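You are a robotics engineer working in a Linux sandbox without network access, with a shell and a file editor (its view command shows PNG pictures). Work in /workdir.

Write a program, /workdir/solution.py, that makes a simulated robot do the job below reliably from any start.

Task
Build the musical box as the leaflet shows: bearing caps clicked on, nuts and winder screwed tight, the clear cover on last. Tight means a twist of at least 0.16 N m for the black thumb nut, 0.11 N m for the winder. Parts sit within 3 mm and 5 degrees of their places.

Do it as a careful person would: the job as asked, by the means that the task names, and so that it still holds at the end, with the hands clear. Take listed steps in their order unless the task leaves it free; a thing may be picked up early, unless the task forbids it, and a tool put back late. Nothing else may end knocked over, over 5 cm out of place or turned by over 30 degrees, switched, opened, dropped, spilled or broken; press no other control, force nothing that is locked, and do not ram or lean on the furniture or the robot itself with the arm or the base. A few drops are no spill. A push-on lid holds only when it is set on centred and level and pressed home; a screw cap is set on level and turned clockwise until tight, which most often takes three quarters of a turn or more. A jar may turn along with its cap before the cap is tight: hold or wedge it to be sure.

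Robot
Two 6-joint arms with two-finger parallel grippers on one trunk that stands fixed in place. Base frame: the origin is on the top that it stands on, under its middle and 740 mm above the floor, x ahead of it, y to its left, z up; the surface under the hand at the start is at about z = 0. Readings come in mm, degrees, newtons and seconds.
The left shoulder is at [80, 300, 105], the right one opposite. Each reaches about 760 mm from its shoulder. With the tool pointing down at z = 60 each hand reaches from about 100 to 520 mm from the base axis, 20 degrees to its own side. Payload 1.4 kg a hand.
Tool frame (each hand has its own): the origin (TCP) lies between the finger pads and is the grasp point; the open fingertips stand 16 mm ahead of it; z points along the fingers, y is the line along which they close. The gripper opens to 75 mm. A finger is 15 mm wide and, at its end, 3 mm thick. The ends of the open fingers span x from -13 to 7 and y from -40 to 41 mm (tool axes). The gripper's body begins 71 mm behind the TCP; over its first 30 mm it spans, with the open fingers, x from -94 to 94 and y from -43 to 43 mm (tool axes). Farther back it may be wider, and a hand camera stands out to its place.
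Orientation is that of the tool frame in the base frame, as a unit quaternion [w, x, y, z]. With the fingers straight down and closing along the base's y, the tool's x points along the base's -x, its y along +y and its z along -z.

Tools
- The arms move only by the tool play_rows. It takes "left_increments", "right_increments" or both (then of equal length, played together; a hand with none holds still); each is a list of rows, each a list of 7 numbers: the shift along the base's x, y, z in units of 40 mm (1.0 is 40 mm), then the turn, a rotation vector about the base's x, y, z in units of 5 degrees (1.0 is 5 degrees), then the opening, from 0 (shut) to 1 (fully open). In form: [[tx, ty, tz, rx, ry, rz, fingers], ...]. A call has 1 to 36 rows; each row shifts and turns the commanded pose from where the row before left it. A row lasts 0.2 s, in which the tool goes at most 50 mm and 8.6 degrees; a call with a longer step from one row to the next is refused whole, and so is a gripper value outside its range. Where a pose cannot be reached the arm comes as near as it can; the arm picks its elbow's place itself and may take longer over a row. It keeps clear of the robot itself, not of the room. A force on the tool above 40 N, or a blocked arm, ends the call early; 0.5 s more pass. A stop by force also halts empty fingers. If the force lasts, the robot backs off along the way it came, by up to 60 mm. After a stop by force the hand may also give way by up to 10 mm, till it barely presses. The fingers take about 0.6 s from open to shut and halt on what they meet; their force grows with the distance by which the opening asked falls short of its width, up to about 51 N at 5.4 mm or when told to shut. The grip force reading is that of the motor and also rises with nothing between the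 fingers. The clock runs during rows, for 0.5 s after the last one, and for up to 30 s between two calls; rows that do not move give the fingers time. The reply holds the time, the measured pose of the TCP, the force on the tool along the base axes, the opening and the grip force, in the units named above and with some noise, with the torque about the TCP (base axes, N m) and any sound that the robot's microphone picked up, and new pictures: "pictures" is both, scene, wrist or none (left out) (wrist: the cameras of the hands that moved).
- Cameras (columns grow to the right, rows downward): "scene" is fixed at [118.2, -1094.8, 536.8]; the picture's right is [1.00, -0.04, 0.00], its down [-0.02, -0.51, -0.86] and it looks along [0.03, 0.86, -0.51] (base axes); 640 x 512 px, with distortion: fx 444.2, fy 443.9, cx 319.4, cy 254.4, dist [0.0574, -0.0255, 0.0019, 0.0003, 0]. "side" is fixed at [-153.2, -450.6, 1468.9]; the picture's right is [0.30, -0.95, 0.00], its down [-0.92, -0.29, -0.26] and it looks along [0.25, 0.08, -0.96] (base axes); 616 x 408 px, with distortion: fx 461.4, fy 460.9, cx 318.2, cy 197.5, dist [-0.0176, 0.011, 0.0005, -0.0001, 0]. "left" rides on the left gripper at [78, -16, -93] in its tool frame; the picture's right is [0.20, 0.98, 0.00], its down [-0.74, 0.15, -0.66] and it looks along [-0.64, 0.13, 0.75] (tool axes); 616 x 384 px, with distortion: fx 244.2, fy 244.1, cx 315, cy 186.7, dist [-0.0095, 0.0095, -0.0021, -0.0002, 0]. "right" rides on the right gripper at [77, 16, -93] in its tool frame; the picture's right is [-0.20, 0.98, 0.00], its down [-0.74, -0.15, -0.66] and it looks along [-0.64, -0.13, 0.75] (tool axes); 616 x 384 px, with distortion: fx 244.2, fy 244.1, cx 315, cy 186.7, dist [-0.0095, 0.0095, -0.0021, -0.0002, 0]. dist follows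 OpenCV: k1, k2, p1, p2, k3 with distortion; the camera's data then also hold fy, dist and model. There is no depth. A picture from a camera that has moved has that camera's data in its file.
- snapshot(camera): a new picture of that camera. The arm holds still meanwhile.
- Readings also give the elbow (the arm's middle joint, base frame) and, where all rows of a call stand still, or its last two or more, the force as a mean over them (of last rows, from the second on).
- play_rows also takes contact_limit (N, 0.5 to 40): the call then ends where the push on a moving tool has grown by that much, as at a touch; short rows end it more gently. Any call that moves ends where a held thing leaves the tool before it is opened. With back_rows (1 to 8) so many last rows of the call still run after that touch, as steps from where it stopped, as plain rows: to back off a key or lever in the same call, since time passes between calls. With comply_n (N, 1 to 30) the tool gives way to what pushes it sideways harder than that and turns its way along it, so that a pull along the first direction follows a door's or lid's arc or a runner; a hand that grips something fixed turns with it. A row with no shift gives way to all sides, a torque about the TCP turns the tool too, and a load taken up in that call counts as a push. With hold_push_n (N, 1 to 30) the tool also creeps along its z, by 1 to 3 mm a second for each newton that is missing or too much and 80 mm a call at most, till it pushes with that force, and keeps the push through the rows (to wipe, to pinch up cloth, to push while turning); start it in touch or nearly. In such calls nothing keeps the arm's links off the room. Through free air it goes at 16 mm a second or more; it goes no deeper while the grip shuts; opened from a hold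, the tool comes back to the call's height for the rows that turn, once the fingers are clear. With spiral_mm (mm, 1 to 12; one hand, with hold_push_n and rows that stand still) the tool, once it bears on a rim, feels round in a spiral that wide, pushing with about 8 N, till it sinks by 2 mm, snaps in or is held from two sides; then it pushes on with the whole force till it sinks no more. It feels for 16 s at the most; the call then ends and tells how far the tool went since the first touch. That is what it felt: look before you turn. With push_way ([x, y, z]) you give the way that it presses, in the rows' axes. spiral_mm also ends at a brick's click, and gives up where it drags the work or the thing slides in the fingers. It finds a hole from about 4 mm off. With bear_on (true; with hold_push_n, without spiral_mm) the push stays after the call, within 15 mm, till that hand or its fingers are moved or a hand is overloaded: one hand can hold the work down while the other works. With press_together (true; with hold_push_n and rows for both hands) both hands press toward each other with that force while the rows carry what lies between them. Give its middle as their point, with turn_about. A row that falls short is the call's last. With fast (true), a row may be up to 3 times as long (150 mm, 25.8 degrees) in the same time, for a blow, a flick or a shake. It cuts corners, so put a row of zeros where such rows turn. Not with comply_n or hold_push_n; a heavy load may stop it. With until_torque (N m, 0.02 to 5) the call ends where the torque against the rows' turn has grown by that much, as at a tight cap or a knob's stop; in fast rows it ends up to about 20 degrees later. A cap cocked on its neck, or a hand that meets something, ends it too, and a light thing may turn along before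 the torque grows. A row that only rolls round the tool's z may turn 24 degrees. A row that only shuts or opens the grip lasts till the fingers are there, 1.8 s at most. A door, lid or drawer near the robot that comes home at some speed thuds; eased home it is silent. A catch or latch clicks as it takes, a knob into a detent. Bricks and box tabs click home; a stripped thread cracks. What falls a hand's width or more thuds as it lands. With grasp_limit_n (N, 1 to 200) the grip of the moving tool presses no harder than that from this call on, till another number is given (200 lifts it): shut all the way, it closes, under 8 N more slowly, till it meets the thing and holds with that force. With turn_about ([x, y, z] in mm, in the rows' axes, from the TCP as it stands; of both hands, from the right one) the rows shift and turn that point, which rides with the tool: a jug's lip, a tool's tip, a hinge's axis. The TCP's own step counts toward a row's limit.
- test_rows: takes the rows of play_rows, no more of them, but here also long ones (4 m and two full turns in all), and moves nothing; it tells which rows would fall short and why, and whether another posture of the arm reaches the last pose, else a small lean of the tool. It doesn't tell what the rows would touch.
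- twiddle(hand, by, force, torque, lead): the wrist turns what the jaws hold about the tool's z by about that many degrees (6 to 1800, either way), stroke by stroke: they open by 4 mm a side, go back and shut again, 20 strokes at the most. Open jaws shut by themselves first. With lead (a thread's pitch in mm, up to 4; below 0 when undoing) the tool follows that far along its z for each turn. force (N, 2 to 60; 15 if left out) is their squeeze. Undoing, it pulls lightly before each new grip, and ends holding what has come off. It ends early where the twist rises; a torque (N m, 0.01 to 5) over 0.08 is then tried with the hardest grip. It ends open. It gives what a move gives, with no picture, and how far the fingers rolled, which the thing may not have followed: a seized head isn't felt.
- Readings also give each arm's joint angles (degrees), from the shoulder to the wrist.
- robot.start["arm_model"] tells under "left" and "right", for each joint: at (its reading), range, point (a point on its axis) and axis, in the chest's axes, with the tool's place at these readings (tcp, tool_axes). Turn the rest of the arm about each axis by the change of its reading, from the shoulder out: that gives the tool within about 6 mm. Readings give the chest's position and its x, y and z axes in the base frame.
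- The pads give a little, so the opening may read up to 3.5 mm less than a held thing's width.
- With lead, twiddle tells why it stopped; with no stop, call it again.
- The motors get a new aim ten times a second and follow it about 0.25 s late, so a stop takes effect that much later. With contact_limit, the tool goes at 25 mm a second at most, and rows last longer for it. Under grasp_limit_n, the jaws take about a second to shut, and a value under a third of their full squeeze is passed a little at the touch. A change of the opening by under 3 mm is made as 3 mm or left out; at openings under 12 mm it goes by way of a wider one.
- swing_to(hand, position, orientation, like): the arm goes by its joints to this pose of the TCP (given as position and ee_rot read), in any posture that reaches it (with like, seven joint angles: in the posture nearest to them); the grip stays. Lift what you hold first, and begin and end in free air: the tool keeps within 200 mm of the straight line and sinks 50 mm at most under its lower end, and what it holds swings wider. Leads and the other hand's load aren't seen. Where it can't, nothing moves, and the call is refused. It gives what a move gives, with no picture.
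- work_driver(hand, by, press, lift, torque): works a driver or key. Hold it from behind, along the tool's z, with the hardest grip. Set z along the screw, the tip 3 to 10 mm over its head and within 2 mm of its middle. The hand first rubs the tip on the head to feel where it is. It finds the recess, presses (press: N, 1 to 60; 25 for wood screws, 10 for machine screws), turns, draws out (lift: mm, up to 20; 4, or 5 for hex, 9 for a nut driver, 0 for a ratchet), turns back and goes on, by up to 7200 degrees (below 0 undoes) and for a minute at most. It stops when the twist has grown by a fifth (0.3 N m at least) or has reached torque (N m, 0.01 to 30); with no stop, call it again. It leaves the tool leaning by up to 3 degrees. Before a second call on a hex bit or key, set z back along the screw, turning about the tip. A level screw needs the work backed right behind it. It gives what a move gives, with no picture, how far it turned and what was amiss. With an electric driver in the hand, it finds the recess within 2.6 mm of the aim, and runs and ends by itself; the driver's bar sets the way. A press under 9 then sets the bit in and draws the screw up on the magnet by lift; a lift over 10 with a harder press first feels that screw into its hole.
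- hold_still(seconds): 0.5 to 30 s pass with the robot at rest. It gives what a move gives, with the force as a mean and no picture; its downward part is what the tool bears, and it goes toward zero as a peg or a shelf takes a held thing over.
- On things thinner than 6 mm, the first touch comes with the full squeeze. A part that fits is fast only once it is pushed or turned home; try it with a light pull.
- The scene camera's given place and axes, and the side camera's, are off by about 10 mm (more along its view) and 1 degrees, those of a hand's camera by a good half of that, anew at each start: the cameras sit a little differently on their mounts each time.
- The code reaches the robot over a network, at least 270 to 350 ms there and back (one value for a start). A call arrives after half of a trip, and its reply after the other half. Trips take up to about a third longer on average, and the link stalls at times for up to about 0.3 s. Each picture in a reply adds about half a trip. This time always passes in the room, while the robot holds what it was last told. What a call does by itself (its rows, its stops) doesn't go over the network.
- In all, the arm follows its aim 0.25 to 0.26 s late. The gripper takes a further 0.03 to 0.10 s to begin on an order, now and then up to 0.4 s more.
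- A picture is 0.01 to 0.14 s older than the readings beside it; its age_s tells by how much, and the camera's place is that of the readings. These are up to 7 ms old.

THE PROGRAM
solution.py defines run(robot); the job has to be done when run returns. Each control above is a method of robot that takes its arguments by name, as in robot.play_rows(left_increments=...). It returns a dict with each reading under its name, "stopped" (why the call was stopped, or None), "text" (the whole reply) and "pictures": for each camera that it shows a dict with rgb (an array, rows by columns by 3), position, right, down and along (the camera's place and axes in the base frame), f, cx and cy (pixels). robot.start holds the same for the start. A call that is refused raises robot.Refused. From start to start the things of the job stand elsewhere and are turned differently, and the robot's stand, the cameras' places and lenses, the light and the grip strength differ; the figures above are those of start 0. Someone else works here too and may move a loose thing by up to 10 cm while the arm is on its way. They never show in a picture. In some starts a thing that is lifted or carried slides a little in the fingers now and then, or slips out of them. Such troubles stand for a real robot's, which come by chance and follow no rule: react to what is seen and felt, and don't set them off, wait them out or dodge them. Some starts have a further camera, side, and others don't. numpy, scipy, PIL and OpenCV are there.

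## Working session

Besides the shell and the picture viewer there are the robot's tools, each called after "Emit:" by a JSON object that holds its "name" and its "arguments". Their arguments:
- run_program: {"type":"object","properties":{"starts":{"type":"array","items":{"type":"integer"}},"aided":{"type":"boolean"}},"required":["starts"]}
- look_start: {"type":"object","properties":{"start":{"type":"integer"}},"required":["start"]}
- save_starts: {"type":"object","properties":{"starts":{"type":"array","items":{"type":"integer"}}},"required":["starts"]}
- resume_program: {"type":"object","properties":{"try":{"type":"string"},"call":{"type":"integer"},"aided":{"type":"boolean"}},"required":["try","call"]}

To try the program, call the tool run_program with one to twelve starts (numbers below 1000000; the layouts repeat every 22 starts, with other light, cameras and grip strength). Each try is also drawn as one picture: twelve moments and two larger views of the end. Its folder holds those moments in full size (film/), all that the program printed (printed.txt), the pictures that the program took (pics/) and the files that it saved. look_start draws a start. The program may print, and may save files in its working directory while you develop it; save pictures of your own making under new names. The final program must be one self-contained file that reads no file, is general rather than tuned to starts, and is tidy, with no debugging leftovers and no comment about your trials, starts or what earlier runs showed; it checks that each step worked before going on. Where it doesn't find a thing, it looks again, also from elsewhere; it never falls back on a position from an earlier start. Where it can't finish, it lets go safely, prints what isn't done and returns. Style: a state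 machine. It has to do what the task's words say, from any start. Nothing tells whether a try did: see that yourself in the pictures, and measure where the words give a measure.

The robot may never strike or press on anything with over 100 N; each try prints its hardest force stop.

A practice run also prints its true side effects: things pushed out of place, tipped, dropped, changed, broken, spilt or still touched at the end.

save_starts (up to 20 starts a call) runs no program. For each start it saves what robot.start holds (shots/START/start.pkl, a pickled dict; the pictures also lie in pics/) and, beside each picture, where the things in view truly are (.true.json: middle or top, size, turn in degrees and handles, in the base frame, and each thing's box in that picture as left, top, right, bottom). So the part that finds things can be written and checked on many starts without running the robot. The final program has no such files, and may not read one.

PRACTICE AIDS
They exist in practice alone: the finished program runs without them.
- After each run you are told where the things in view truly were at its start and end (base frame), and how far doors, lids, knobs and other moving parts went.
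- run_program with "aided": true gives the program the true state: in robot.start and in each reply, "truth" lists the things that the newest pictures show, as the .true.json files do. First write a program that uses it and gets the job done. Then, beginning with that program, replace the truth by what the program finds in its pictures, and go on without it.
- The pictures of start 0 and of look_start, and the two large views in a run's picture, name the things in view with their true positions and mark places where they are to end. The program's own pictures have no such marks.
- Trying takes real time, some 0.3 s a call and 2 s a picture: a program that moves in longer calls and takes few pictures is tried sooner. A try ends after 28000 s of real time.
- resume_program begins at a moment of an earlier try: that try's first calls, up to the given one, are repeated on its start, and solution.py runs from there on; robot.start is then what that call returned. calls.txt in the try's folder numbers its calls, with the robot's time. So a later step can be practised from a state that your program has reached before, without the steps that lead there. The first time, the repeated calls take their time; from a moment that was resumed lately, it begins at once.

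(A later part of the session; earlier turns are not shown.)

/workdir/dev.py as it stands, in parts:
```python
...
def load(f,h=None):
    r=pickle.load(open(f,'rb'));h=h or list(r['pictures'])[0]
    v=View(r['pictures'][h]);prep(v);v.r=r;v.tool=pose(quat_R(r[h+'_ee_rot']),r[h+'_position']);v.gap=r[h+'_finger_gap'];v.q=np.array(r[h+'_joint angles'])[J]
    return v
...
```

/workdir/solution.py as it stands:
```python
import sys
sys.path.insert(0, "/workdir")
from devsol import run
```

```bash
cd /workdir; cat src/g_plan.py devhook.py exp2.py mk.sh
```

```text
# ---------------------------------------------------------------- keeping clear of things

class Setback(Exception):
    """A step did not go as planned."""


GRIPPER_CORNERS = np.vstack([FINGER_END, FINGER_ROOT, PALM.corners, CAMERA.corners])
POLE = Shape([("", rod(50, 0, 40)), ("", box(-200, 30, -30, 30, 0, 700))], step=10)
PILLAR = Shape([("", rod(48, 0, 150)), ("", slab(40, 105, 0, 20))], step=10)


def balls(q, side):
    """Centres and radii of balls that fill the wrist and the forearm."""
    frames = links(q, side)
    elbow, bend, wrist = frames[2][:3, 3], frames[3][:3, 3], frames[4][:3, 3]
    centres = [apply(frames[6], (-44, 0, -115)), wrist, *apply(frames[4], [(-55, 0, 0), (55, 0, 0)]), (wrist + bend) / 2,
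               *np.linspace(bend, elbow, 6)]
    return np.array(centres), np.array([48, 42, 36, 36, 40] + [45] * 6)


def separation(shape, T, other, place):
    """About how far two placed shapes are apart, up to 30 mm; negative if they overlap."""
    least = 30.0
    if np.linalg.norm(apply(T, shape.centre) - apply(place, other.centre)) < shape.radius + other.radius + least:
        for a, b, relative in ((shape, other, inv(place) @ T), (other, shape, inv(T) @ place)):
            points = apply(relative, a.probes)
            points = points[((points > b.corners.min(0) - least) & (points < b.corners.max(0) + least)).all(1)]
            if len(points):
                least = min(least, float(b.distance(points).min()))
    return least


class Room:
    """What the arms have to keep clear of, and ways around it."""

    def __init__(self, belief, arms):
        self.belief, self.arms = belief, arms
        self.fixtures = [(POLE, np.eye(4))] + [(PILLAR, arm.foot) for arm in arms]

    def obstacles(self, but=None):
        return self.fixtures + [(body.shape, self.belief.where(body)) for body in self.belief.bodies
                                if body.T is not None and body.holder is None and body is not but]

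    def clearance(self, arm, T, q, gap, obstacles, load=None):
        """The room that is left round the hand at T, and round its load (a shape and its pose in the tool's frame)."""
        solids = [(FINGER_SHAPES[s], T @ shift(y=s * gap / 2), 0) for s in (1, -1)] + [(PALM, T, 3), (CAMERA, T, 3)]
        if load is not None:
            solids.append((load[0], T @ load[1], 0))
        centres, radii = balls(q, arm.side)
        other = self.arms[self.arms[0] is arm]
        far_centres, far_radii = balls(other.joints, other.side)
        far_centres, far_radii = np.vstack([far_centres, apply(other.tool, [(40, 0, -80), (-20, 0, -40)])]), np.r_[far_radii, 70, 70]
        near_centres, near_radii = np.vstack([centres, apply(T, [(40, 0, -80), (-20, 0, -40)])]), np.r_[radii, 70, 70]
        least = (np.linalg.norm(near_centres[:, None] - far_centres, axis=2) - near_radii[:, None] - far_radii).min()
        least = min(least, (centres[:, 2] - radii).min() - 5)
        for shape, place in obstacles:
            least = min(least, (shape.distance(apply(inv(place), centres)) - radii).min() - 5,
                        *[separation(solid, at, shape, place) - margin for solid, at, margin in solids])
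        return least

    def way(self, arm, goal):
        """Postures that lead to the goal (joint readings) in free air."""
        obstacles = self.obstacles()
        load = None if arm.load is None else (arm.load.shape, arm.load.T)
        gap = arm.gap if load else max(arm.gap, arm.opening)

        def room_at(q):
            T = self.belief.tool(arm, q)
            lowest = min(apply(T, GRIPPER_CORNERS)[:, 2].min(), apply(T @ load[1], load[0].corners)[:, 2].min() if load else 99)
            return min(lowest, self.clearance(arm, T, q, gap, obstacles, load))

        def detours(q):
            reach = max(200.0, np.linalg.norm(arm.reading_at(q)[:2, 3] - arm.foot[:2, 3]))
            up = [q - (0, math.degrees(height / reach), 0, 0, 0, 0) for height in (40, 100)]
            tucked = np.r_[q[0], TUCKED[1:5], q[5]]
            return [[], up[:1], up[1:], [tucked], [up[0], tucked]]

        def length(corners):
            return sum(np.abs((b - a) * (1, 1, 1, 0.6, 0.6, 0.3)).max() + 3 for a, b in zip(corners, corners[1:]))

        def tightest(a, b):
            key = (*a, *b)
            if key not in legs:
                legs[key] = 99.0
                for q in np.linspace(a, b, 2 + int(length([a, b]) / 2.5)):
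                    near_end = min(length([q, arm.joints]), length([q, goal])) - 3
                    legs[key] = min(legs[key], room_at(q) - min(18.0, ends - 1 + near_end))
                    if legs[key] < -10:
                        break
            return legs[key]

        legs, ends = {}, min(room_at(arm.joints), room_at(goal))
        ways = sorted(([arm.joints, *out, *back[::-1], goal] for out in detours(arm.joints) for back in detours(goal)), key=length)
        rated = []
        for corners in ways:
            rated.append(min(tightest(a, b) for a, b in zip(corners, corners[1:])))
            if rated[-1] >= 0:
                break
        if max(rated) < -10:
            raise Setback("no free way for the arm")
        return ways[int(np.argmax(rated))][1:]


def polar(azimuth, reach, height, pitch=4.0):
    """The posture with the tool that far from the arm's column; azimuths count towards the other arm."""
    return joints_for(pose(facing(azimuth, pitch), (*(COLUMN[:2] + reach * about(2, azimuth)[:2, 0]), height)), 1)


TUCKED, PARKED = polar(0, 210, 175), polar(-30, 200, 170)


# ---------------------------------------------------------------- routes: which hand takes a part how, and where it sets it down

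LEG_COST, FINGER_ROOM, HOVER = 12.0, 7.0, 30.0


class Route:
    """The cheapest chain of picks and puts that takes a part to its seat, by way of free spots on the table if need be.

    A hand may fail to reach both ends, or to turn the part as far as it has to be turned."""

    def __init__(self, room, body, kind, seats, drop, spots, holder=None, grip=None):
        self.room, self.body, self.kind = room, body, kind
        self.grips = kind.grips + ([grip] if holder else [])
        self.obstacles = room.obstacles(body)
        self.holder, self.here = holder, len(seats)
        self.stations = [(raised(seat, drop), seat) for seat in seats] + [(body.T, body.T)]
        if not self.solve(direct=True):
            yaws = [0] if len(kind.twins) > 12 and kind.twins[1][2, 2] == 1 else range(0, 360, 20)
            self.stations += [(flat(*spot, 0, yaw) @ leaning(kind.shape, rest, lean), flat(*spot, 0, yaw) @ rest)
                              for spot in spots for rest, leans in kind.rests for lean in leans for yaw in yaws]
            if not self.solve(direct=False):
                raise Setback("no hand can take it there")

    def efforts(self, poses):
        """What it costs each arm to hold the part at each pose with each grip, in each of the part's twin turns."""
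        grips = np.array([grip.tool for grip in self.grips])
        tools = np.array(poses)[:, None, None] @ (self.kind.twins[None] @ grips[:, None])
        costs = np.full((2, *tools.shape[:3]), np.inf)
        usable = tools[..., 2, 2] < -0.4
        usable[usable] = (tools[usable][:, 2] @ SILHOUETTE.T).min(1) > 0
        for a, arm in enumerate(self.room.arms):
            T = tools[usable]
            free = np.minimum(leeway(self.room.belief.rough_readings(arm, T)), leeway(self.room.belief.rough_readings(arm, raised(T, HOVER))) + 2)
            costs[a][usable] = np.where(free > 5, 30 / np.maximum(free, 1) + 6 * (1 + T[:, 2, 2]), np.inf)
        return tools, costs

    def solve(self, direct):
        (put_tools, put), (take_tools, take) = (self.efforts(poses) for poses in zip(*self.stations))
        take += np.array([grip.cost for grip in self.grips])[:, None] + LEG_COST
        here = self.here
        put[:, :here, [not grip.fitting for grip in self.grips]] = np.inf
        put[:, here] = np.inf
        put += np.array([angle_between(a[2, :3], b[2, :3]) / 5 for a, b in self.stations])[:, None, None]
        take[:, :, len(self.kind.grips):] = np.inf
        checked = set()

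        def confirm(costs, tools, a, m, g):
            """Strikes out the twin turns that would hit something. Tells if the cheapest one stands."""
            arm, first = self.room.arms[a], True
            while costs[a, m, g].min() < np.inf and (id(costs), a, m, g) not in checked:
                s = int(np.argmin(costs[a, m, g]))
                T, gap = tools[m, g, s], self.grips[g].width + 2 * (FINGER_ROOM if costs is take else 3)
                if self.room.clearance(arm, T, self.room.belief.rough_readings(arm, T), min(gap, FULL_GAP), self.obstacles) > (0.3 if m < here else 1.5):
                    checked.add((id(costs), a, m, g))
                else:
                    costs[a, m, g, s], first = np.inf, False
            return first

        for _ in range(400):
            takes, puts = take.min(3), put.min(3)
            to_go = np.where(np.arange(len(self.stations)) < here, 0, np.inf)
            for _ in range(4):
                holding = (puts + to_go[:, None]).min(1)
                to_go[here:] = (takes + holding[:, None]).min((0, 2))[here:]
            hold = (self.room.arms.index(self.holder), len(self.grips) - 1) if self.holder else None
            total = holding[hold] + LEG_COST if hold else to_go[here]
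            if total > (2 * LEG_COST if direct else 1e6):
                return False
            m, sound, self.legs = here, True, []
            while m >= here and sound and len(self.legs) < 5:
                a, g = hold or np.unravel_index(np.argmin(takes[:, m] + holding), holding.shape)
                end = int(np.argmin(puts[a, :, g] + to_go))
                sound = (bool(hold) or confirm(take, take_tools, a, m, g)) and confirm(put, put_tools, a, end, g)
                self.legs.append(Leg(self.room.arms[a], self.grips[g], self.kind.twins[np.argmin(take[a, m, g])], end < here,
                                     *(T @ self.kind.twins[np.argmin(put[a, end, g])] for T in self.stations[end])))
                m, hold = end, None
            if sound:
                return True
        return False


class Leg:
    """One pick and put: the part, turned by twin, is taken with the grip, let go at release and comes to lie at rest."""

    def __init__(self, arm, grip, twin, last, release, rest):
        self.arm, self.grip, self.twin, self.last, self.release, self.rest = arm, grip, twin, last, release, rest


def leaning(shape, rest, lean):
    T = turn(0, lean) @ rest
    return raised(T, -apply(T, shape.corners)[:, 2].min()) if lean else rest


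SILHOUETTE = np.unique(np.c_[GRIPPER_CORNERS, np.ones(len(GRIPPER_CORNERS))], axis=0)


# ---- development hooks
import os, pickle, time, sys, json, glob
np.set_printoptions(precision=2, suppress=True, linewidth=200)
DEV = dict(calls=0, shown=0)
def log(*a):
    with open('log.txt', 'a') as f: print(*a, file=f)
def show(picture, body, fit, tag=''):
    B = picture.arm.belief
    uv = picture.pixels(apply(fit.T, body.shape.corners)); c = (uv.max(0) + uv.min(0)) / 2; r = float(np.clip((uv.max(0) - uv.min(0)).max() * .75, 45, 260)); sc = 200 / r
    A = np.array([[sc, 0, 200 - sc * c[0]], [0, sc, 200 - sc * c[1]]])
    im = cv2.warpAffine(picture.rgb[:, :, ::-1], A, (400, 400), flags=cv2.INTER_CUBIC); im = ((im / 255.) ** .8 * 255).astype(np.uint8)
    for u, v in Outline(picture, body.shape, fit.T, B.blockers(picture, body)).uv @ A[:, :2].T + A[:, 2]: cv2.circle(im, (int(u + .5), int(v + .5)), 0, (255, 0, 255), -1)
    DEV['shown'] += 1; name = '%03d_%02d_%s' % (DEV['calls'], DEV['shown'] % 100, body.name)
    cv2.putText(im, name + ' %.2f' % fit.support + tag, (4, 14), 0, .5, (0, 255, 255), 1); os.makedirs('fit', exist_ok=True); cv2.imwrite('fit/' + name + '.jpg', im, [1, 92])
class Recorder:
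    def __init__(s, robot): s.r = robot; s.start = robot.start; s.Refused = robot.Refused
    def __getstate__(s): return {}
    def __getattr__(s, name):
        if name.startswith('__'): raise AttributeError(name)
        def call(**k):
            r = getattr(s.r, name)(**k); DEV['calls'] += 1
            os.makedirs('rec', exist_ok=True); pickle.dump((name, k, r), open('rec/%04d.pkl' % DEV['calls'], 'wb'))
            h = k.get('hand') or ('left' if 'left_increments' in k else 'right'); rows = k.get(h + '_increments')
            o = {a: b for a, b in k.items() if 'increments' not in a}
            if h + '_position' in r:
                tot = np.sum(rows, 0)[:6] * [40, 40, 40, 5, 5, 5] if rows else ''
                extra = [l for l in r['text'].split('\n') if not l.startswith(('t:', 'left_', 'right_', 'chest', 'left joints', 'right joints', 'truth'))]
                log('#%d t%.0f %s %s n%d' % (DEV['calls'], r['t'], h[0], name if name != 'play_rows' else '', len(rows or ())), np.round(tot, 1) if rows else '', o or '', '-> p', r[h + '_position'], 'F', r[h + '_ft_force'], 'M', r[h + '_torque'], 'gap', r[h + '_finger_gap'], r[h + '_grasp_force'], ('STOP ' + str(r['stopped'])[:70]) if r['stopped'] else '', ' | '.join(l for l in extra if not l.startswith('stopped in row'))[:400])
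            DEV['last'] = r
            return r
        return call
def truth(name):
    return [(t['centre'], t['yaw'], t['tilt'], t['foot_top_z']) for t in DEV['last'].get('truth', []) if name in t['name']]
sys.path.insert(0,'/workdir')
NAMES={'pinned cylinder':'cylinder','steel comb':'comb','copper clamp bar':'bar','spring barrel':'barrel','governor wheel':'wheel','air brake':'brake','clear cover':'cover','bearing cap':'cap','black thumb nut':'nut','winder':'winder'}
BY={0:-160,5:-160,7:-160,8:-160,19:-160,2:40,11:40,20:40,10:90,21:90,14:-60}
def things(s):
    th=[]
    for ss in (s%22, s%22+22):
        for f in glob.glob(f'/workdir/shots/{ss}/pics/*.true.json'): th+=json.load(open(f))['things']
    return th
def true_pose(t):
    k=NAMES[t['name']];x,y,z=t['centre'];yaw=t['yaw'];f=t['foot_top_z'][0]
    if k=='cap': return flat(x,y,0,yaw+90)@CAP_LYING
    if k=='winder': return flat(x,y,0,yaw)@WINDER_LYING
    if k=="cylinder": return flat(x,y,z,yaw+180)@turn(1,-1.7 if z<16 else 0)
    if k in('comb','bar','cover'): return flat(x,y,f,yaw+90)
    return flat(x,y,0,yaw)
SEATS={'cylinder':[(flat(22.2,-3.07,57.9,90),0)],'cap':[(shift(*p,51.9),3) for p in POSTS],'comb':[(shift(-21.5,-5.07,52.3),16)],'bar':[(shift(-36.25,-5.07,58.3),1.5)],'nut':[(shift(*p,62.3),0) for p in STUDS],
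 'barrel':[(shift(*ARBOR,33.9),0)],'winder':[(shift(*ARBOR,55),6)],'brake':[(flat(*BRAKE_PIN,35.9,90),0)],'wheel':[(shift(*WHEEL_PIN,33.9),0)],'cover':[(shift(z=21.6),0)]}
ENTRY={'cylinder':10,'cap':12.1,'comb':20.7,'bar':14.7,'nut':10.7,'barrel':31.2,'winder':10.1,'brake':27.5,'wheel':21.3,'cover':65}
def setup(H,s,th):
    B=H.belief;s=s%22
    B.base=B.add('base',BASE);B.put(B.base,flat(225 if s in(13,21) else 275,BY.get(s,140),0,0),variance(3,3,.3,.1,.1,1))
    H.room.fixtures.append((Shape([('',prism([(245,0),(440,0),(400,268)],-410,10))],step=10),B.base.T.copy()))
    for t in th:
        if t['name'] in NAMES:
            k=NAMES[t['name']];T=true_pose(t)
            if any(b.name==k and np.linalg.norm(b.T[:3,3]-T[:3,3])<14 for b in B.bodies): continue
            B.put(B.add(k,KINDS[k].shape),T,variance(3,3,.4,.4,.6,3))
def spots_for(H,b):
    obs=H.room.obstacles(b);g=np.array([(x,y,5) for x in range(100,460,20) for y in range(-480,200,20)],float)
    d=np.min([sh.distance(apply(inv(T),g)) for sh,T in obs],0)-b.shape.radius;spots=[]
    for _ in range(14):
        i=np.argmax(np.minimum(d,60)-0.03*np.linalg.norm(g[:,:2]-(200,-80),axis=1))
        if d[i]<15: break
        spots.append(g[i,:2]);d[np.linalg.norm(g-g[i],axis=1)<70]=-1
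    return spots
def look_base(H,arm):
    B=H.belief;n=0
    for dx,dy,yaw,pitch in((-20,-70,30,8),(-30,0,0,12),(-20,50,75,15),(-20,-40,-30,5)):
        T=B.base.T@pose(facing(yaw*arm.side,pitch),(dx,dy*arm.side,135))
        if leeway(B.reading_for(arm,T))>4:
            H.travel(arm,T,look=True);H.sight(arm.picture(),B.base)
def fetch(H,b,i=0):
    B=H.belief;seat,drop=SEATS[b.name][i];kind=KINDS[b.name]
    for _ in range(4):
        leg=Route(H.room,b,kind,[B.base.T@seat@t for t in ([turn(2,a) for a in range(0,180,5)] if b.name=='winder' else ROUND[:1])],drop,spots_for(H,b)).legs[0];arm=leg.arm
        log('== take',b.name,arm.name,kind.grips.index(leg.grip),leg.last);H.take(b,leg);log('truth',truth(b.name),'believed',apply(B.where(b),b.shape.centre))
        leg=Route(H.room,b,kind,[B.base.T@seat@t for t in ([turn(2,a) for a in range(0,180,5)] if b.name=='winder' else ROUND[:1])],drop,spots_for(H,b),arm,Grip(inv(b.T),leg.grip.width,0,leg.grip.fitting)).legs[0]
        if leg.last: return arm,inv(B.base.T)@leg.rest
        H.set_down(b,leg);log('truth',truth(b.name),'believed',apply(B.where(b),b.shape.centre))
def hover(H,arm,b,seat):
    B=H.belief;e=ENTRY[b.name];at=lambda h:raised(B.base.T@seat@inv(b.T),h)
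    H.travel(arm,at(e+15),look=True);p=arm.picture();H.sight(p,b);H.sight(p,B.base)
    arm.glide(at(e+5),look=True);p=arm.picture();H.sight(p,b);H.sight(p,B.base)
    H.align(arm,lambda:at(e+3),.5);log('truth',truth(b.name),'believed',apply(B.where(b),b.shape.centre));off(H,b,seat)
    return at
def off(H,b,seat):
    B=H.belief;T=B.where(b);S=B.base.T@seat;log('  offset',b.name,T[:3,3]-S[:3,3],spin_of(T[:3,:3]@S[:3,:3].T));return T[2,3]-S[2,3]
def check(H,arm,b,seat,h=30):
    B=H.belief;arm.glide(raised(arm.tool,h),15,look=True);p=arm.picture();H.sight(p,B.base);log('truth',truth(b.name))
    B.put(b,B.base.T@seat,variance(1,1,5,3,3,3));H.sight(p,b);off(H,b,seat);b.seat=seat
def drop_in(H,b,i=0,depth=-2):
    arm,seat=fetch(H,b,i);at=hover(H,arm,b,seat);e=ENTRY[b.name]
    arm.glide(at(max(depth,e-4)),2,contact_limit=6);h=off(H,b,seat)
    if h>max(depth,e-4)+2.5 and b.name in('barrel','brake','wheel','bar'):
        arm.play(rest=2,hold_push_n=6,spiral_mm=3,push_way=[0,0,-1]);h=off(H,b,seat)
    if depth<e-4:
        arm.glide(raised(arm.tool,depth-h),4,contact_limit=6);off(H,b,seat)
    arm.play(look=True);log('truth',truth(b.name))
    return arm,seat
def mark(H,name): log('MARK',name,DEV['calls']);pickle.dump((H,DEV['calls']),open(f'mark_{name}.pkl','wb'))
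def screw(H,arm,b,seat):
    r=H.robot
    arm.note(r.twiddle(hand=arm.name,by=360,force=25,lead=1.0));off(H,b,seat);arm.opening=arm.gap;arm.play(look=True);log('truth',truth(b.name))
    arm.note(r.twiddle(hand=arm.name,by=720,force=25,lead=1.0,torque=.2));off(H,b,seat);arm.opening=arm.gap;arm.play(look=True);log('truth',truth(b.name))
def run(robot):
    s=int(os.getcwd().split('start')[-1]);H=Hands(Recorder(robot));B=H.belief
    for a in H.arms: log('fingers',B.see_fingers(a.picture()))
    setup(H,s,things(s));R=H.arms[0];look_base(H,R)
    get=lambda k:[b for b in B.bodies if b.name==k and b.seat is None][0]
    for k in {0:['cylinder','cap','cap1','comb'],7:['barrel','winder'],8:['brake','wheel','cover'],5:['nut'],19:['comb','bar','nut']}[s]:
        i=int(k=='cap1');k=k.rstrip('1');b=get(k);mark(H,k+str(i))
        try:
            arm,seat=drop_in(H,b,i,{'comb':15.5,'bar':0}.get(k,-2));mark(H,k+str(i)+'in')
            if k=='nut': screw(H,arm,b,seat)
            if k=='cap':
                for f in(10,20,30): arm.glide(raised(arm.tool,-15),3,contact_limit=f);off(H,b,seat)
                arm.play([raised(arm.reading,3)])
            H.let_go(arm,2);check(H,arm,b,seat)
        except Setback as e: log('SETBACK',e);print('setback',k,e);break
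    if s==5:
        b=get('cap');spot=spots_for(H,b);spot=min(spot,key=lambda p:abs(np.hypot(p[0]-60,p[1]+300)-270));az=bearing(spot-(60,-300));log('spot',spot);R.opening=30
        for pitch in(0,52,-42,-36):
            try:
                G=flat(*spot,0,az)@pinch(0,pitch,0);low=apply(G,GRIPPER_CORNERS)[:,2].min();log('pitch',pitch,'lowest',low)
                H.travel(R,raised(G,18-low));R.glide(raised(G,-low-22),2,contact_limit=5,look=True)
                log('touch',pitch,apply(R.tool,GRIPPER_CORNERS)[:,2].min(),apply(R.tool,FINGER_END)[:,2].min(),angle_between(R.tool[:3,2],-Z));robot.snapshot(camera='scene');R.glide(raised(R.tool,30))
            except Setback as e: log(e)
#!/bin/sh
cat src/[a-y]_*.py "$@" > devsol.py
printf 'import sys\nsys.path.insert(0, "/workdir")\nfrom devsol import run\n' > solution.py
```

```bash
cd /workdir; python3 - <<'E'
import json,glob
seen={}
for f in glob.glob('shots/*/pics/*.true.json'):
    for t in json.load(open(f))['things']:
        seen.setdefault(t['name'],[]).append((tuple(t['size']),t['tilt'],tuple(t['foot_top_z'])))
from collections import Counter
for k,v in seen.items(): print(k,Counter(v).most_common(3))
E
cat parts.py | head -30; cat cal3.py; cat mock.py; cat tplan.py
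```

```text
pinned cylinder [(((139.0, 34.0, 34.0), 2, (-3.0, 34.0)), 60), (((139.0, 34.0, 34.0), 0, (4.0, 37.0)), 60), (((139.0, 34.0, 34.0), 2, (0.0, 38.0)), 8)]
steel comb [(((100.0, 54.0, 6.0), 0, (14.0, 20.0)), 160)]
copper clamp bar [(((92.0, 18.0, 4.0), 0, (14.0, 18.0)), 160)]
spring barrel [(((41.0, 41.0, 21.0), 0, (0.0, 21.0)), 160)]
governor wheel [(((32.0, 32.0, 18.0), 0, (0.0, 18.0)), 160)]
air brake [(((32.0, 15.0, 24.0), 0, (0.0, 24.0)), 160)]
clear cover [(((240.0, 130.0, 99.0), 0, (0.0, 99.0)), 160)]
bearing cap [(((10.0, 27.0, 21.0), 90, (0.0, 10.0)), 320)]
black thumb nut [(((23.0, 23.0, 13.0), 0, (0.0, 13.0)), 320)]
winder [(((32.0, 12.0, 29.0), 106, (-4.0, 15.0)), 160)]
key block [(((30.0, 125.0, 58.0), 0, (0.0, 58.0)), 240)]
musical box base [(((260.0, 150.0, 73.0), 0, (0.0, 73.0)), 84)]
comb rest [(((90.0, 100.0, 14.0), 0, (0.0, 14.0)), 124)]
black piano key [(((12.0, 200.0, 29.0), 0, (0.0, 29.0)), 116)]
front strip [(((253.0, 14.0, 24.0), 0, (0.0, 24.0)), 36)]
fall board [(((253.0, 15.0, 30.0), 0, (0.0, 30.0)), 36)]
musical box leaflet [(((420.0, 193.0, 265.0), 0, (0.0, 265.0)), 4)]
def G(p): return type('g',(),p)
AX=lambda v: v[:,[2,0,1]]
PM={}
PM['cap']=(lambda p:(lambda g:[('thing',slab(g.w,g.t,g.z1,g.z2)),('thing',box(g.i,g.w,-g.t,g.t,0,g.z1)),('thing',box(-g.w,-g.i,-g.t,g.t,0,g.z1)),('thing',rod(g.r,g.z2,g.z3))])(G(p)),None,
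  dict(w=13.5,t=5,z1=13,z2=18,i=9.5,r=2.7,z3=21),['w','z1','z2','i','r','z3'])
PM['winder']=(lambda p:(lambda g:[('thing',rod(g.r,0,g.z1))]+[('thing',prism([(s*x,z) for x,z in((0,g.z1),(g.a,g.z1),(g.b,g.bz),(g.c,g.cz),(g.d,g.dz),(g.e,g.ez),(0,g.fz))],-g.t,g.t)) for s in(1,-1)])(G(p)),None,
  dict(r=6,z1=15,a=5,b=14,bz=20,c=16,cz=25,d=13.5,dz=28.7,e=8.5,ez=29,fz=24.5,t=1.5),['r','z1','a','b','bz','c','cz','d','dz','e','ez','fz'])
PM['brake']=(lambda p:(lambda g:[('brass',rod(g.R,0,g.z1)),('brass',rod(g.r,g.z1,g.z2)),('red',slab(g.w,g.t,g.v0,g.v1))])(G(p)),lambda p:[(0,0,p['z2'],p['h'])],
  dict(R=7.5,z1=3,r=4.5,z2=24,w=16,t=1,v0=11,v1=21,h=1.7),['R','z1','r','w','t','v0','v1','h'])
PM['wheel']=(lambda p:(lambda g:[('thing',rod(g.R,0,g.z1)),('thing',rod(g.r,g.z1,g.z2))])(G(p)),lambda p:[(0,0,p['z2'],p['h'])],dict(R=15.5,z1=4,r=5.5,z2=18,h=1.9),['R','z1','r','h'])
PM['nut']=(lambda p:(lambda g:[('thing',rod(g.r,0,g.z1)),('thing',rod(g.R,g.z1,g.z2))])(G(p)),lambda p:[(0,0,p['z2'],p['h'])],dict(R=11.3,z1=5,r=6,z2=13,h=2.5),['R','z1','r','h'])
PM['barrel']=(lambda p:(lambda g:[('thing',rod(g.R,0,g.z1)),('thing',rod(g.r,g.z1,g.z2))])(G(p)),lambda p:[(0,0,p['z2'],p['h'])],dict(R=20,z1=4,r=18,z2=21,h=3.3),['R','z1','r','h'])
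PM['cylinder']=(lambda p:(lambda g:[('brass',AX(rod(g.r,g.a,g.b))),('thing',AX(rod(g.R,g.c,g.d))),('thing',AX(rod(g.s,-g.L,g.a))),('thing',AX(rod(g.s,g.b,g.L))),('thing',AX(rod(g.k,g.ka,g.a)))])(G(p)),None,
  dict(r=14,a=-55,b=48,R=16.5,c=52,d=58,s=2.7,L=69.5,k=5,ka=-59),['r','a','b','R','c','d','s','k','ka','L'])
PM['comb']=(lambda p:(lambda g:[('thing',box(g.x0,g.x1,-g.w,g.w,0,g.t)),('thing',box(g.x1,g.x2,-g.w2,g.w2,g.b,g.t2))])(G(p)),lambda p:[(p['hx'],s*p['hy'],p['t'],p['h']) for s in(1,-1)],
  dict(x0=-27,x1=-3,x2=27,w=50,w2=50,t=6,t2=6,b=3,hx=-15,hy=32,h=3.2),['x0','x1','x2','w','w2','t','t2','b','hx','hy','h'])
PM['bar']=(lambda p:(lambda g:[('copper',slab(g.x,g.w,0,g.t))])(G(p)),lambda p:[(0,s*p['hy'],p['t'],p['h']) for s in(1,-1)],dict(x=9,w=46,t=4,hy=32,h=3.2),['x','w','hy','h'])
if os.path.exists('v/ppar.pkl'):
    for k,v in rd('v/ppar.pkl').items(): PM[k][2].update(v)
def PS(k): m,h,p,_=PM[k];return Shape(m(p),h(p) if h else (),1.0)
exec(open('dv.py').read());exec(open('parts.py').read())
SH={**{k:v.shape for k,v in KINDS.items()},'base':BASE,'f1':FINGER_SHAPES[1],'f-1':FINGER_SHAPES[-1],'palm':PALM}
ALL=[o for f in sorted(glob.glob('runs/*/cal.pkl')) for o in rd(f)];P=rd('v/pnew.pkl');tiles=[]
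if os.path.exists('v/pcal.pkl'): P.update(rd('v/pcal.pkl'))
for k in sys.argv[1:]:
    obs=[]
    os_=[o for o in ALL if o[0]==k];os_=os_[::1+len(os_)//40]
    for _,f,h,T,o,t,held in os_:
        r=rd(f)[2];p=Picture(r['pictures'][h],PA(r,h));p.colour=p.light=p.red=p.blue=None;w=.35 if t['tilt']==0 else 1.2
        obs.append([p,T,[(SH[n],Q) for n,Q in o],variance(.4,.4,.3,w,w,.6) if k!='cylinder' else variance(.5,.4,.4,0,1.5,.6)])
    m,hs,_,_=PM[k];free=[a for a in P[k]];print(k,len(obs))
    Ts,par,S,mv=bundle(obs,m,P[k],free,psig=.7,holes=hs,step=1.0);print(np.mean(mv,0),np.std(mv,0));P[k]=par
    for i in np.linspace(0,len(obs)-1,4).astype(int):
        o,T=obs[i],Ts[i];uv=o[0].pixels(apply(T,S.corners));c=(uv.max(0)+uv.min(0))/2;r=np.ptp(uv,axis=0).max()*.65;tiles.append(cv2.resize(draw(o[0],[(S,T,o[2])],200/r,(*c,r)),(400,400)))
pickle.dump(P,open('v/pcal.pkl','wb'));cv2.imwrite('v/m.png',np.vstack([np.hstack(tiles[i:i+4]) for i in range(0,len(tiles),4)]))
# kinematic mock: catches plain errors
import sys,os,pickle,numpy as np
s=int(sys.argv[1]);os.makedirs(f'/tmp/mock_start{s}',exist_ok=True);os.chdir(f'/tmp/mock_start{s}');os.system('rm -rf log.txt fit rec')
sys.path.insert(0,'/workdir');from devsol import *
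class Mock:
    Refused=RuntimeError
    def __init__(m):
        m.start=pickle.load(open(f'/workdir/shots/{s}/start.pkl','rb'));m.r=dict(m.start);m.T={}
        for h in('left','right'):
            w,x,y,z=m.r[h+'_ee_rot'];m.T[h]=pose(Rotation.from_quat([x,y,z,w]).as_matrix(),m.r[h+'_position'])
    def play_rows(m,**k):
        r=m.r=dict(m.r);r['stopped']=None;r['pictures']={};r['text']=''
        for h in('left','right'):
            for row in k.get(h+'_increments',()):
                assert np.linalg.norm(row[:3])<=1.25 and np.linalg.norm(row[3:6])*5<=8.6 and 0<=row[6]<=1,row
                m.T[h]=pose(spin(np.array(row[3:6])*5)@m.T[h][:3,:3],m.T[h][:3,3]+np.array(row[:3])*40);r['t']+=.2;r[h+'_finger_gap']=row[6]*75
                r[h+'_position']=m.T[h][:3,3].round(1).tolist();r[h+'_ee_rot']=np.roll(Rotation.from_matrix(m.T[h][:3,:3]).as_quat(),1)
                if k.get('pictures'): r['pictures'][h]={**m.start['pictures'][h],'rgb':np.zeros((384,616,3),np.uint8)}
        r['t']+=.9;return r
    def snapshot(m,**k): return m.r
    def twiddle(m,**k): return m.play_rows()
t=time.time();run(Mock());print(s,'calls',DEV['calls'],'t',DEV['last']['t'],'cpu',time.time()-t)
exec(open('dv.py').read())
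from truth import things
NAMES={'pinned cylinder':'cylinder','steel comb':'comb','copper clamp bar':'bar','spring barrel':'barrel','governor wheel':'wheel','air brake':'brake','clear cover':'cover','bearing cap':'cap','black thumb nut':'nut','winder':'winder'}
def true_pose(t):
    k=NAMES[t['name']];x,y,z=t['centre'];yaw=t['yaw'];f=t['foot_top_z'][0]
    if k=='cap': return flat(x,y,0,yaw+90)@CAP_LYING
    if k=='winder': return flat(x,y,0,yaw)@WINDER_LYING
    if k=="cylinder": return flat(x,y,z,yaw+180)
    if k in('comb','bar','cover'): return flat(x,y,f,yaw+90)
    return flat(x,y,0,yaw)
SEATS={'cylinder':[(flat(22.2,-3.07,57.9,90),0)],'cap':[(shift(*p,51.9),3) for p in POSTS],'comb':[(shift(-21.5,-5.07,52.3),16)],'bar':[(shift(-36.25,-5.07,58.3),1.5)],'nut':[(shift(*p,62.3),0) for p in STUDS],
 'barrel':[(shift(*ARBOR,33.9),0)],'winder':[(shift(*ARBOR,55),6)],'brake':[(flat(*BRAKE_PIN,35.9,90),0)],'wheel':[(shift(*WHEEL_PIN,33.9),0)],'cover':[(shift(z=21.6),0)]}
class Rb: pass
if __name__=='__main__':
  for s in map(int,sys.argv[1:]):
    rb=Rb();rb.start=rd(f'shots/{s}/start.pkl');B=Belief();arms=[Arm(h,rb,B) for h in('right','left')]
    for a in arms: a.joints=PARKED
    room=Room(B,arms);th=things(s);bodies=[];B.base=B.add('base',BASE);B.put(B.base,flat(225 if s in(13,21) else 275,{0:-160,5:-160,7:-160,8:-160,19:-160,2:40,11:40,20:40,10:90,21:90,14:-60}.get(s,140),0,0),np.zeros((6,6)));room.fixtures.append((Shape([('',prism([(245,0),(440,0),(400,268)],-410,10))],step=10),B.base.T.copy()))
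    for t in th:
        if t['name'] in NAMES:
            k=NAMES[t['name']];T=true_pose(t)
            if any(b.name==k and np.linalg.norm(b.T[:3,3]-T[:3,3])<12 for b in bodies): continue
            b=B.add(k,KINDS[k].shape);B.put(b,T,np.zeros((6,6)));bodies.append(b)
    if B.base is None: print(s,'no base');continue
    out=[];t0=time.time()
    for k in KINDS:
        for b,(seat,drop) in zip([b for b in bodies if b.name==k],SEATS[k]):
            obs=room.obstacles(b);g=np.array([(x,y,5) for x in range(100,460,20) for y in range(-480,200,20)],float)
            d=np.min([sh.distance(apply(inv(T),g)) for sh,T in obs],0);spots=[]
            d=d-b.shape.radius
            for _ in range(14):
                i=np.argmax(np.minimum(d,60)-0.03*np.linalg.norm(g[:,:2]-(200,-80),axis=1))
                if d[i]<15: break
                spots.append(g[i,:2]);d[np.linalg.norm(g-g[i],axis=1)<70]=-1
            t=time.time()
            try:
                r=Route(room,b,KINDS[k],[B.base.T@seat@t for t in ([turn(2,a) for a in range(0,180,5)] if b.name=='winder' else ROUND[:1])],drop,spots)
                out.append(k+':'+''.join(l.arm.name[0].upper()+str(KINDS[k].grips.index(l.grip)) for l in r.legs)+('(%.0fs)'%(time.time()-t) if time.time()-t>2 else ''))
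            except Setback as e: out.append(k+':FAIL(%d,%.0fs)'%(len(spots),time.time()-t))
            b.seat=seat
    print(s,B.base.T[:2,3],' '.join(out),flush=True)
```

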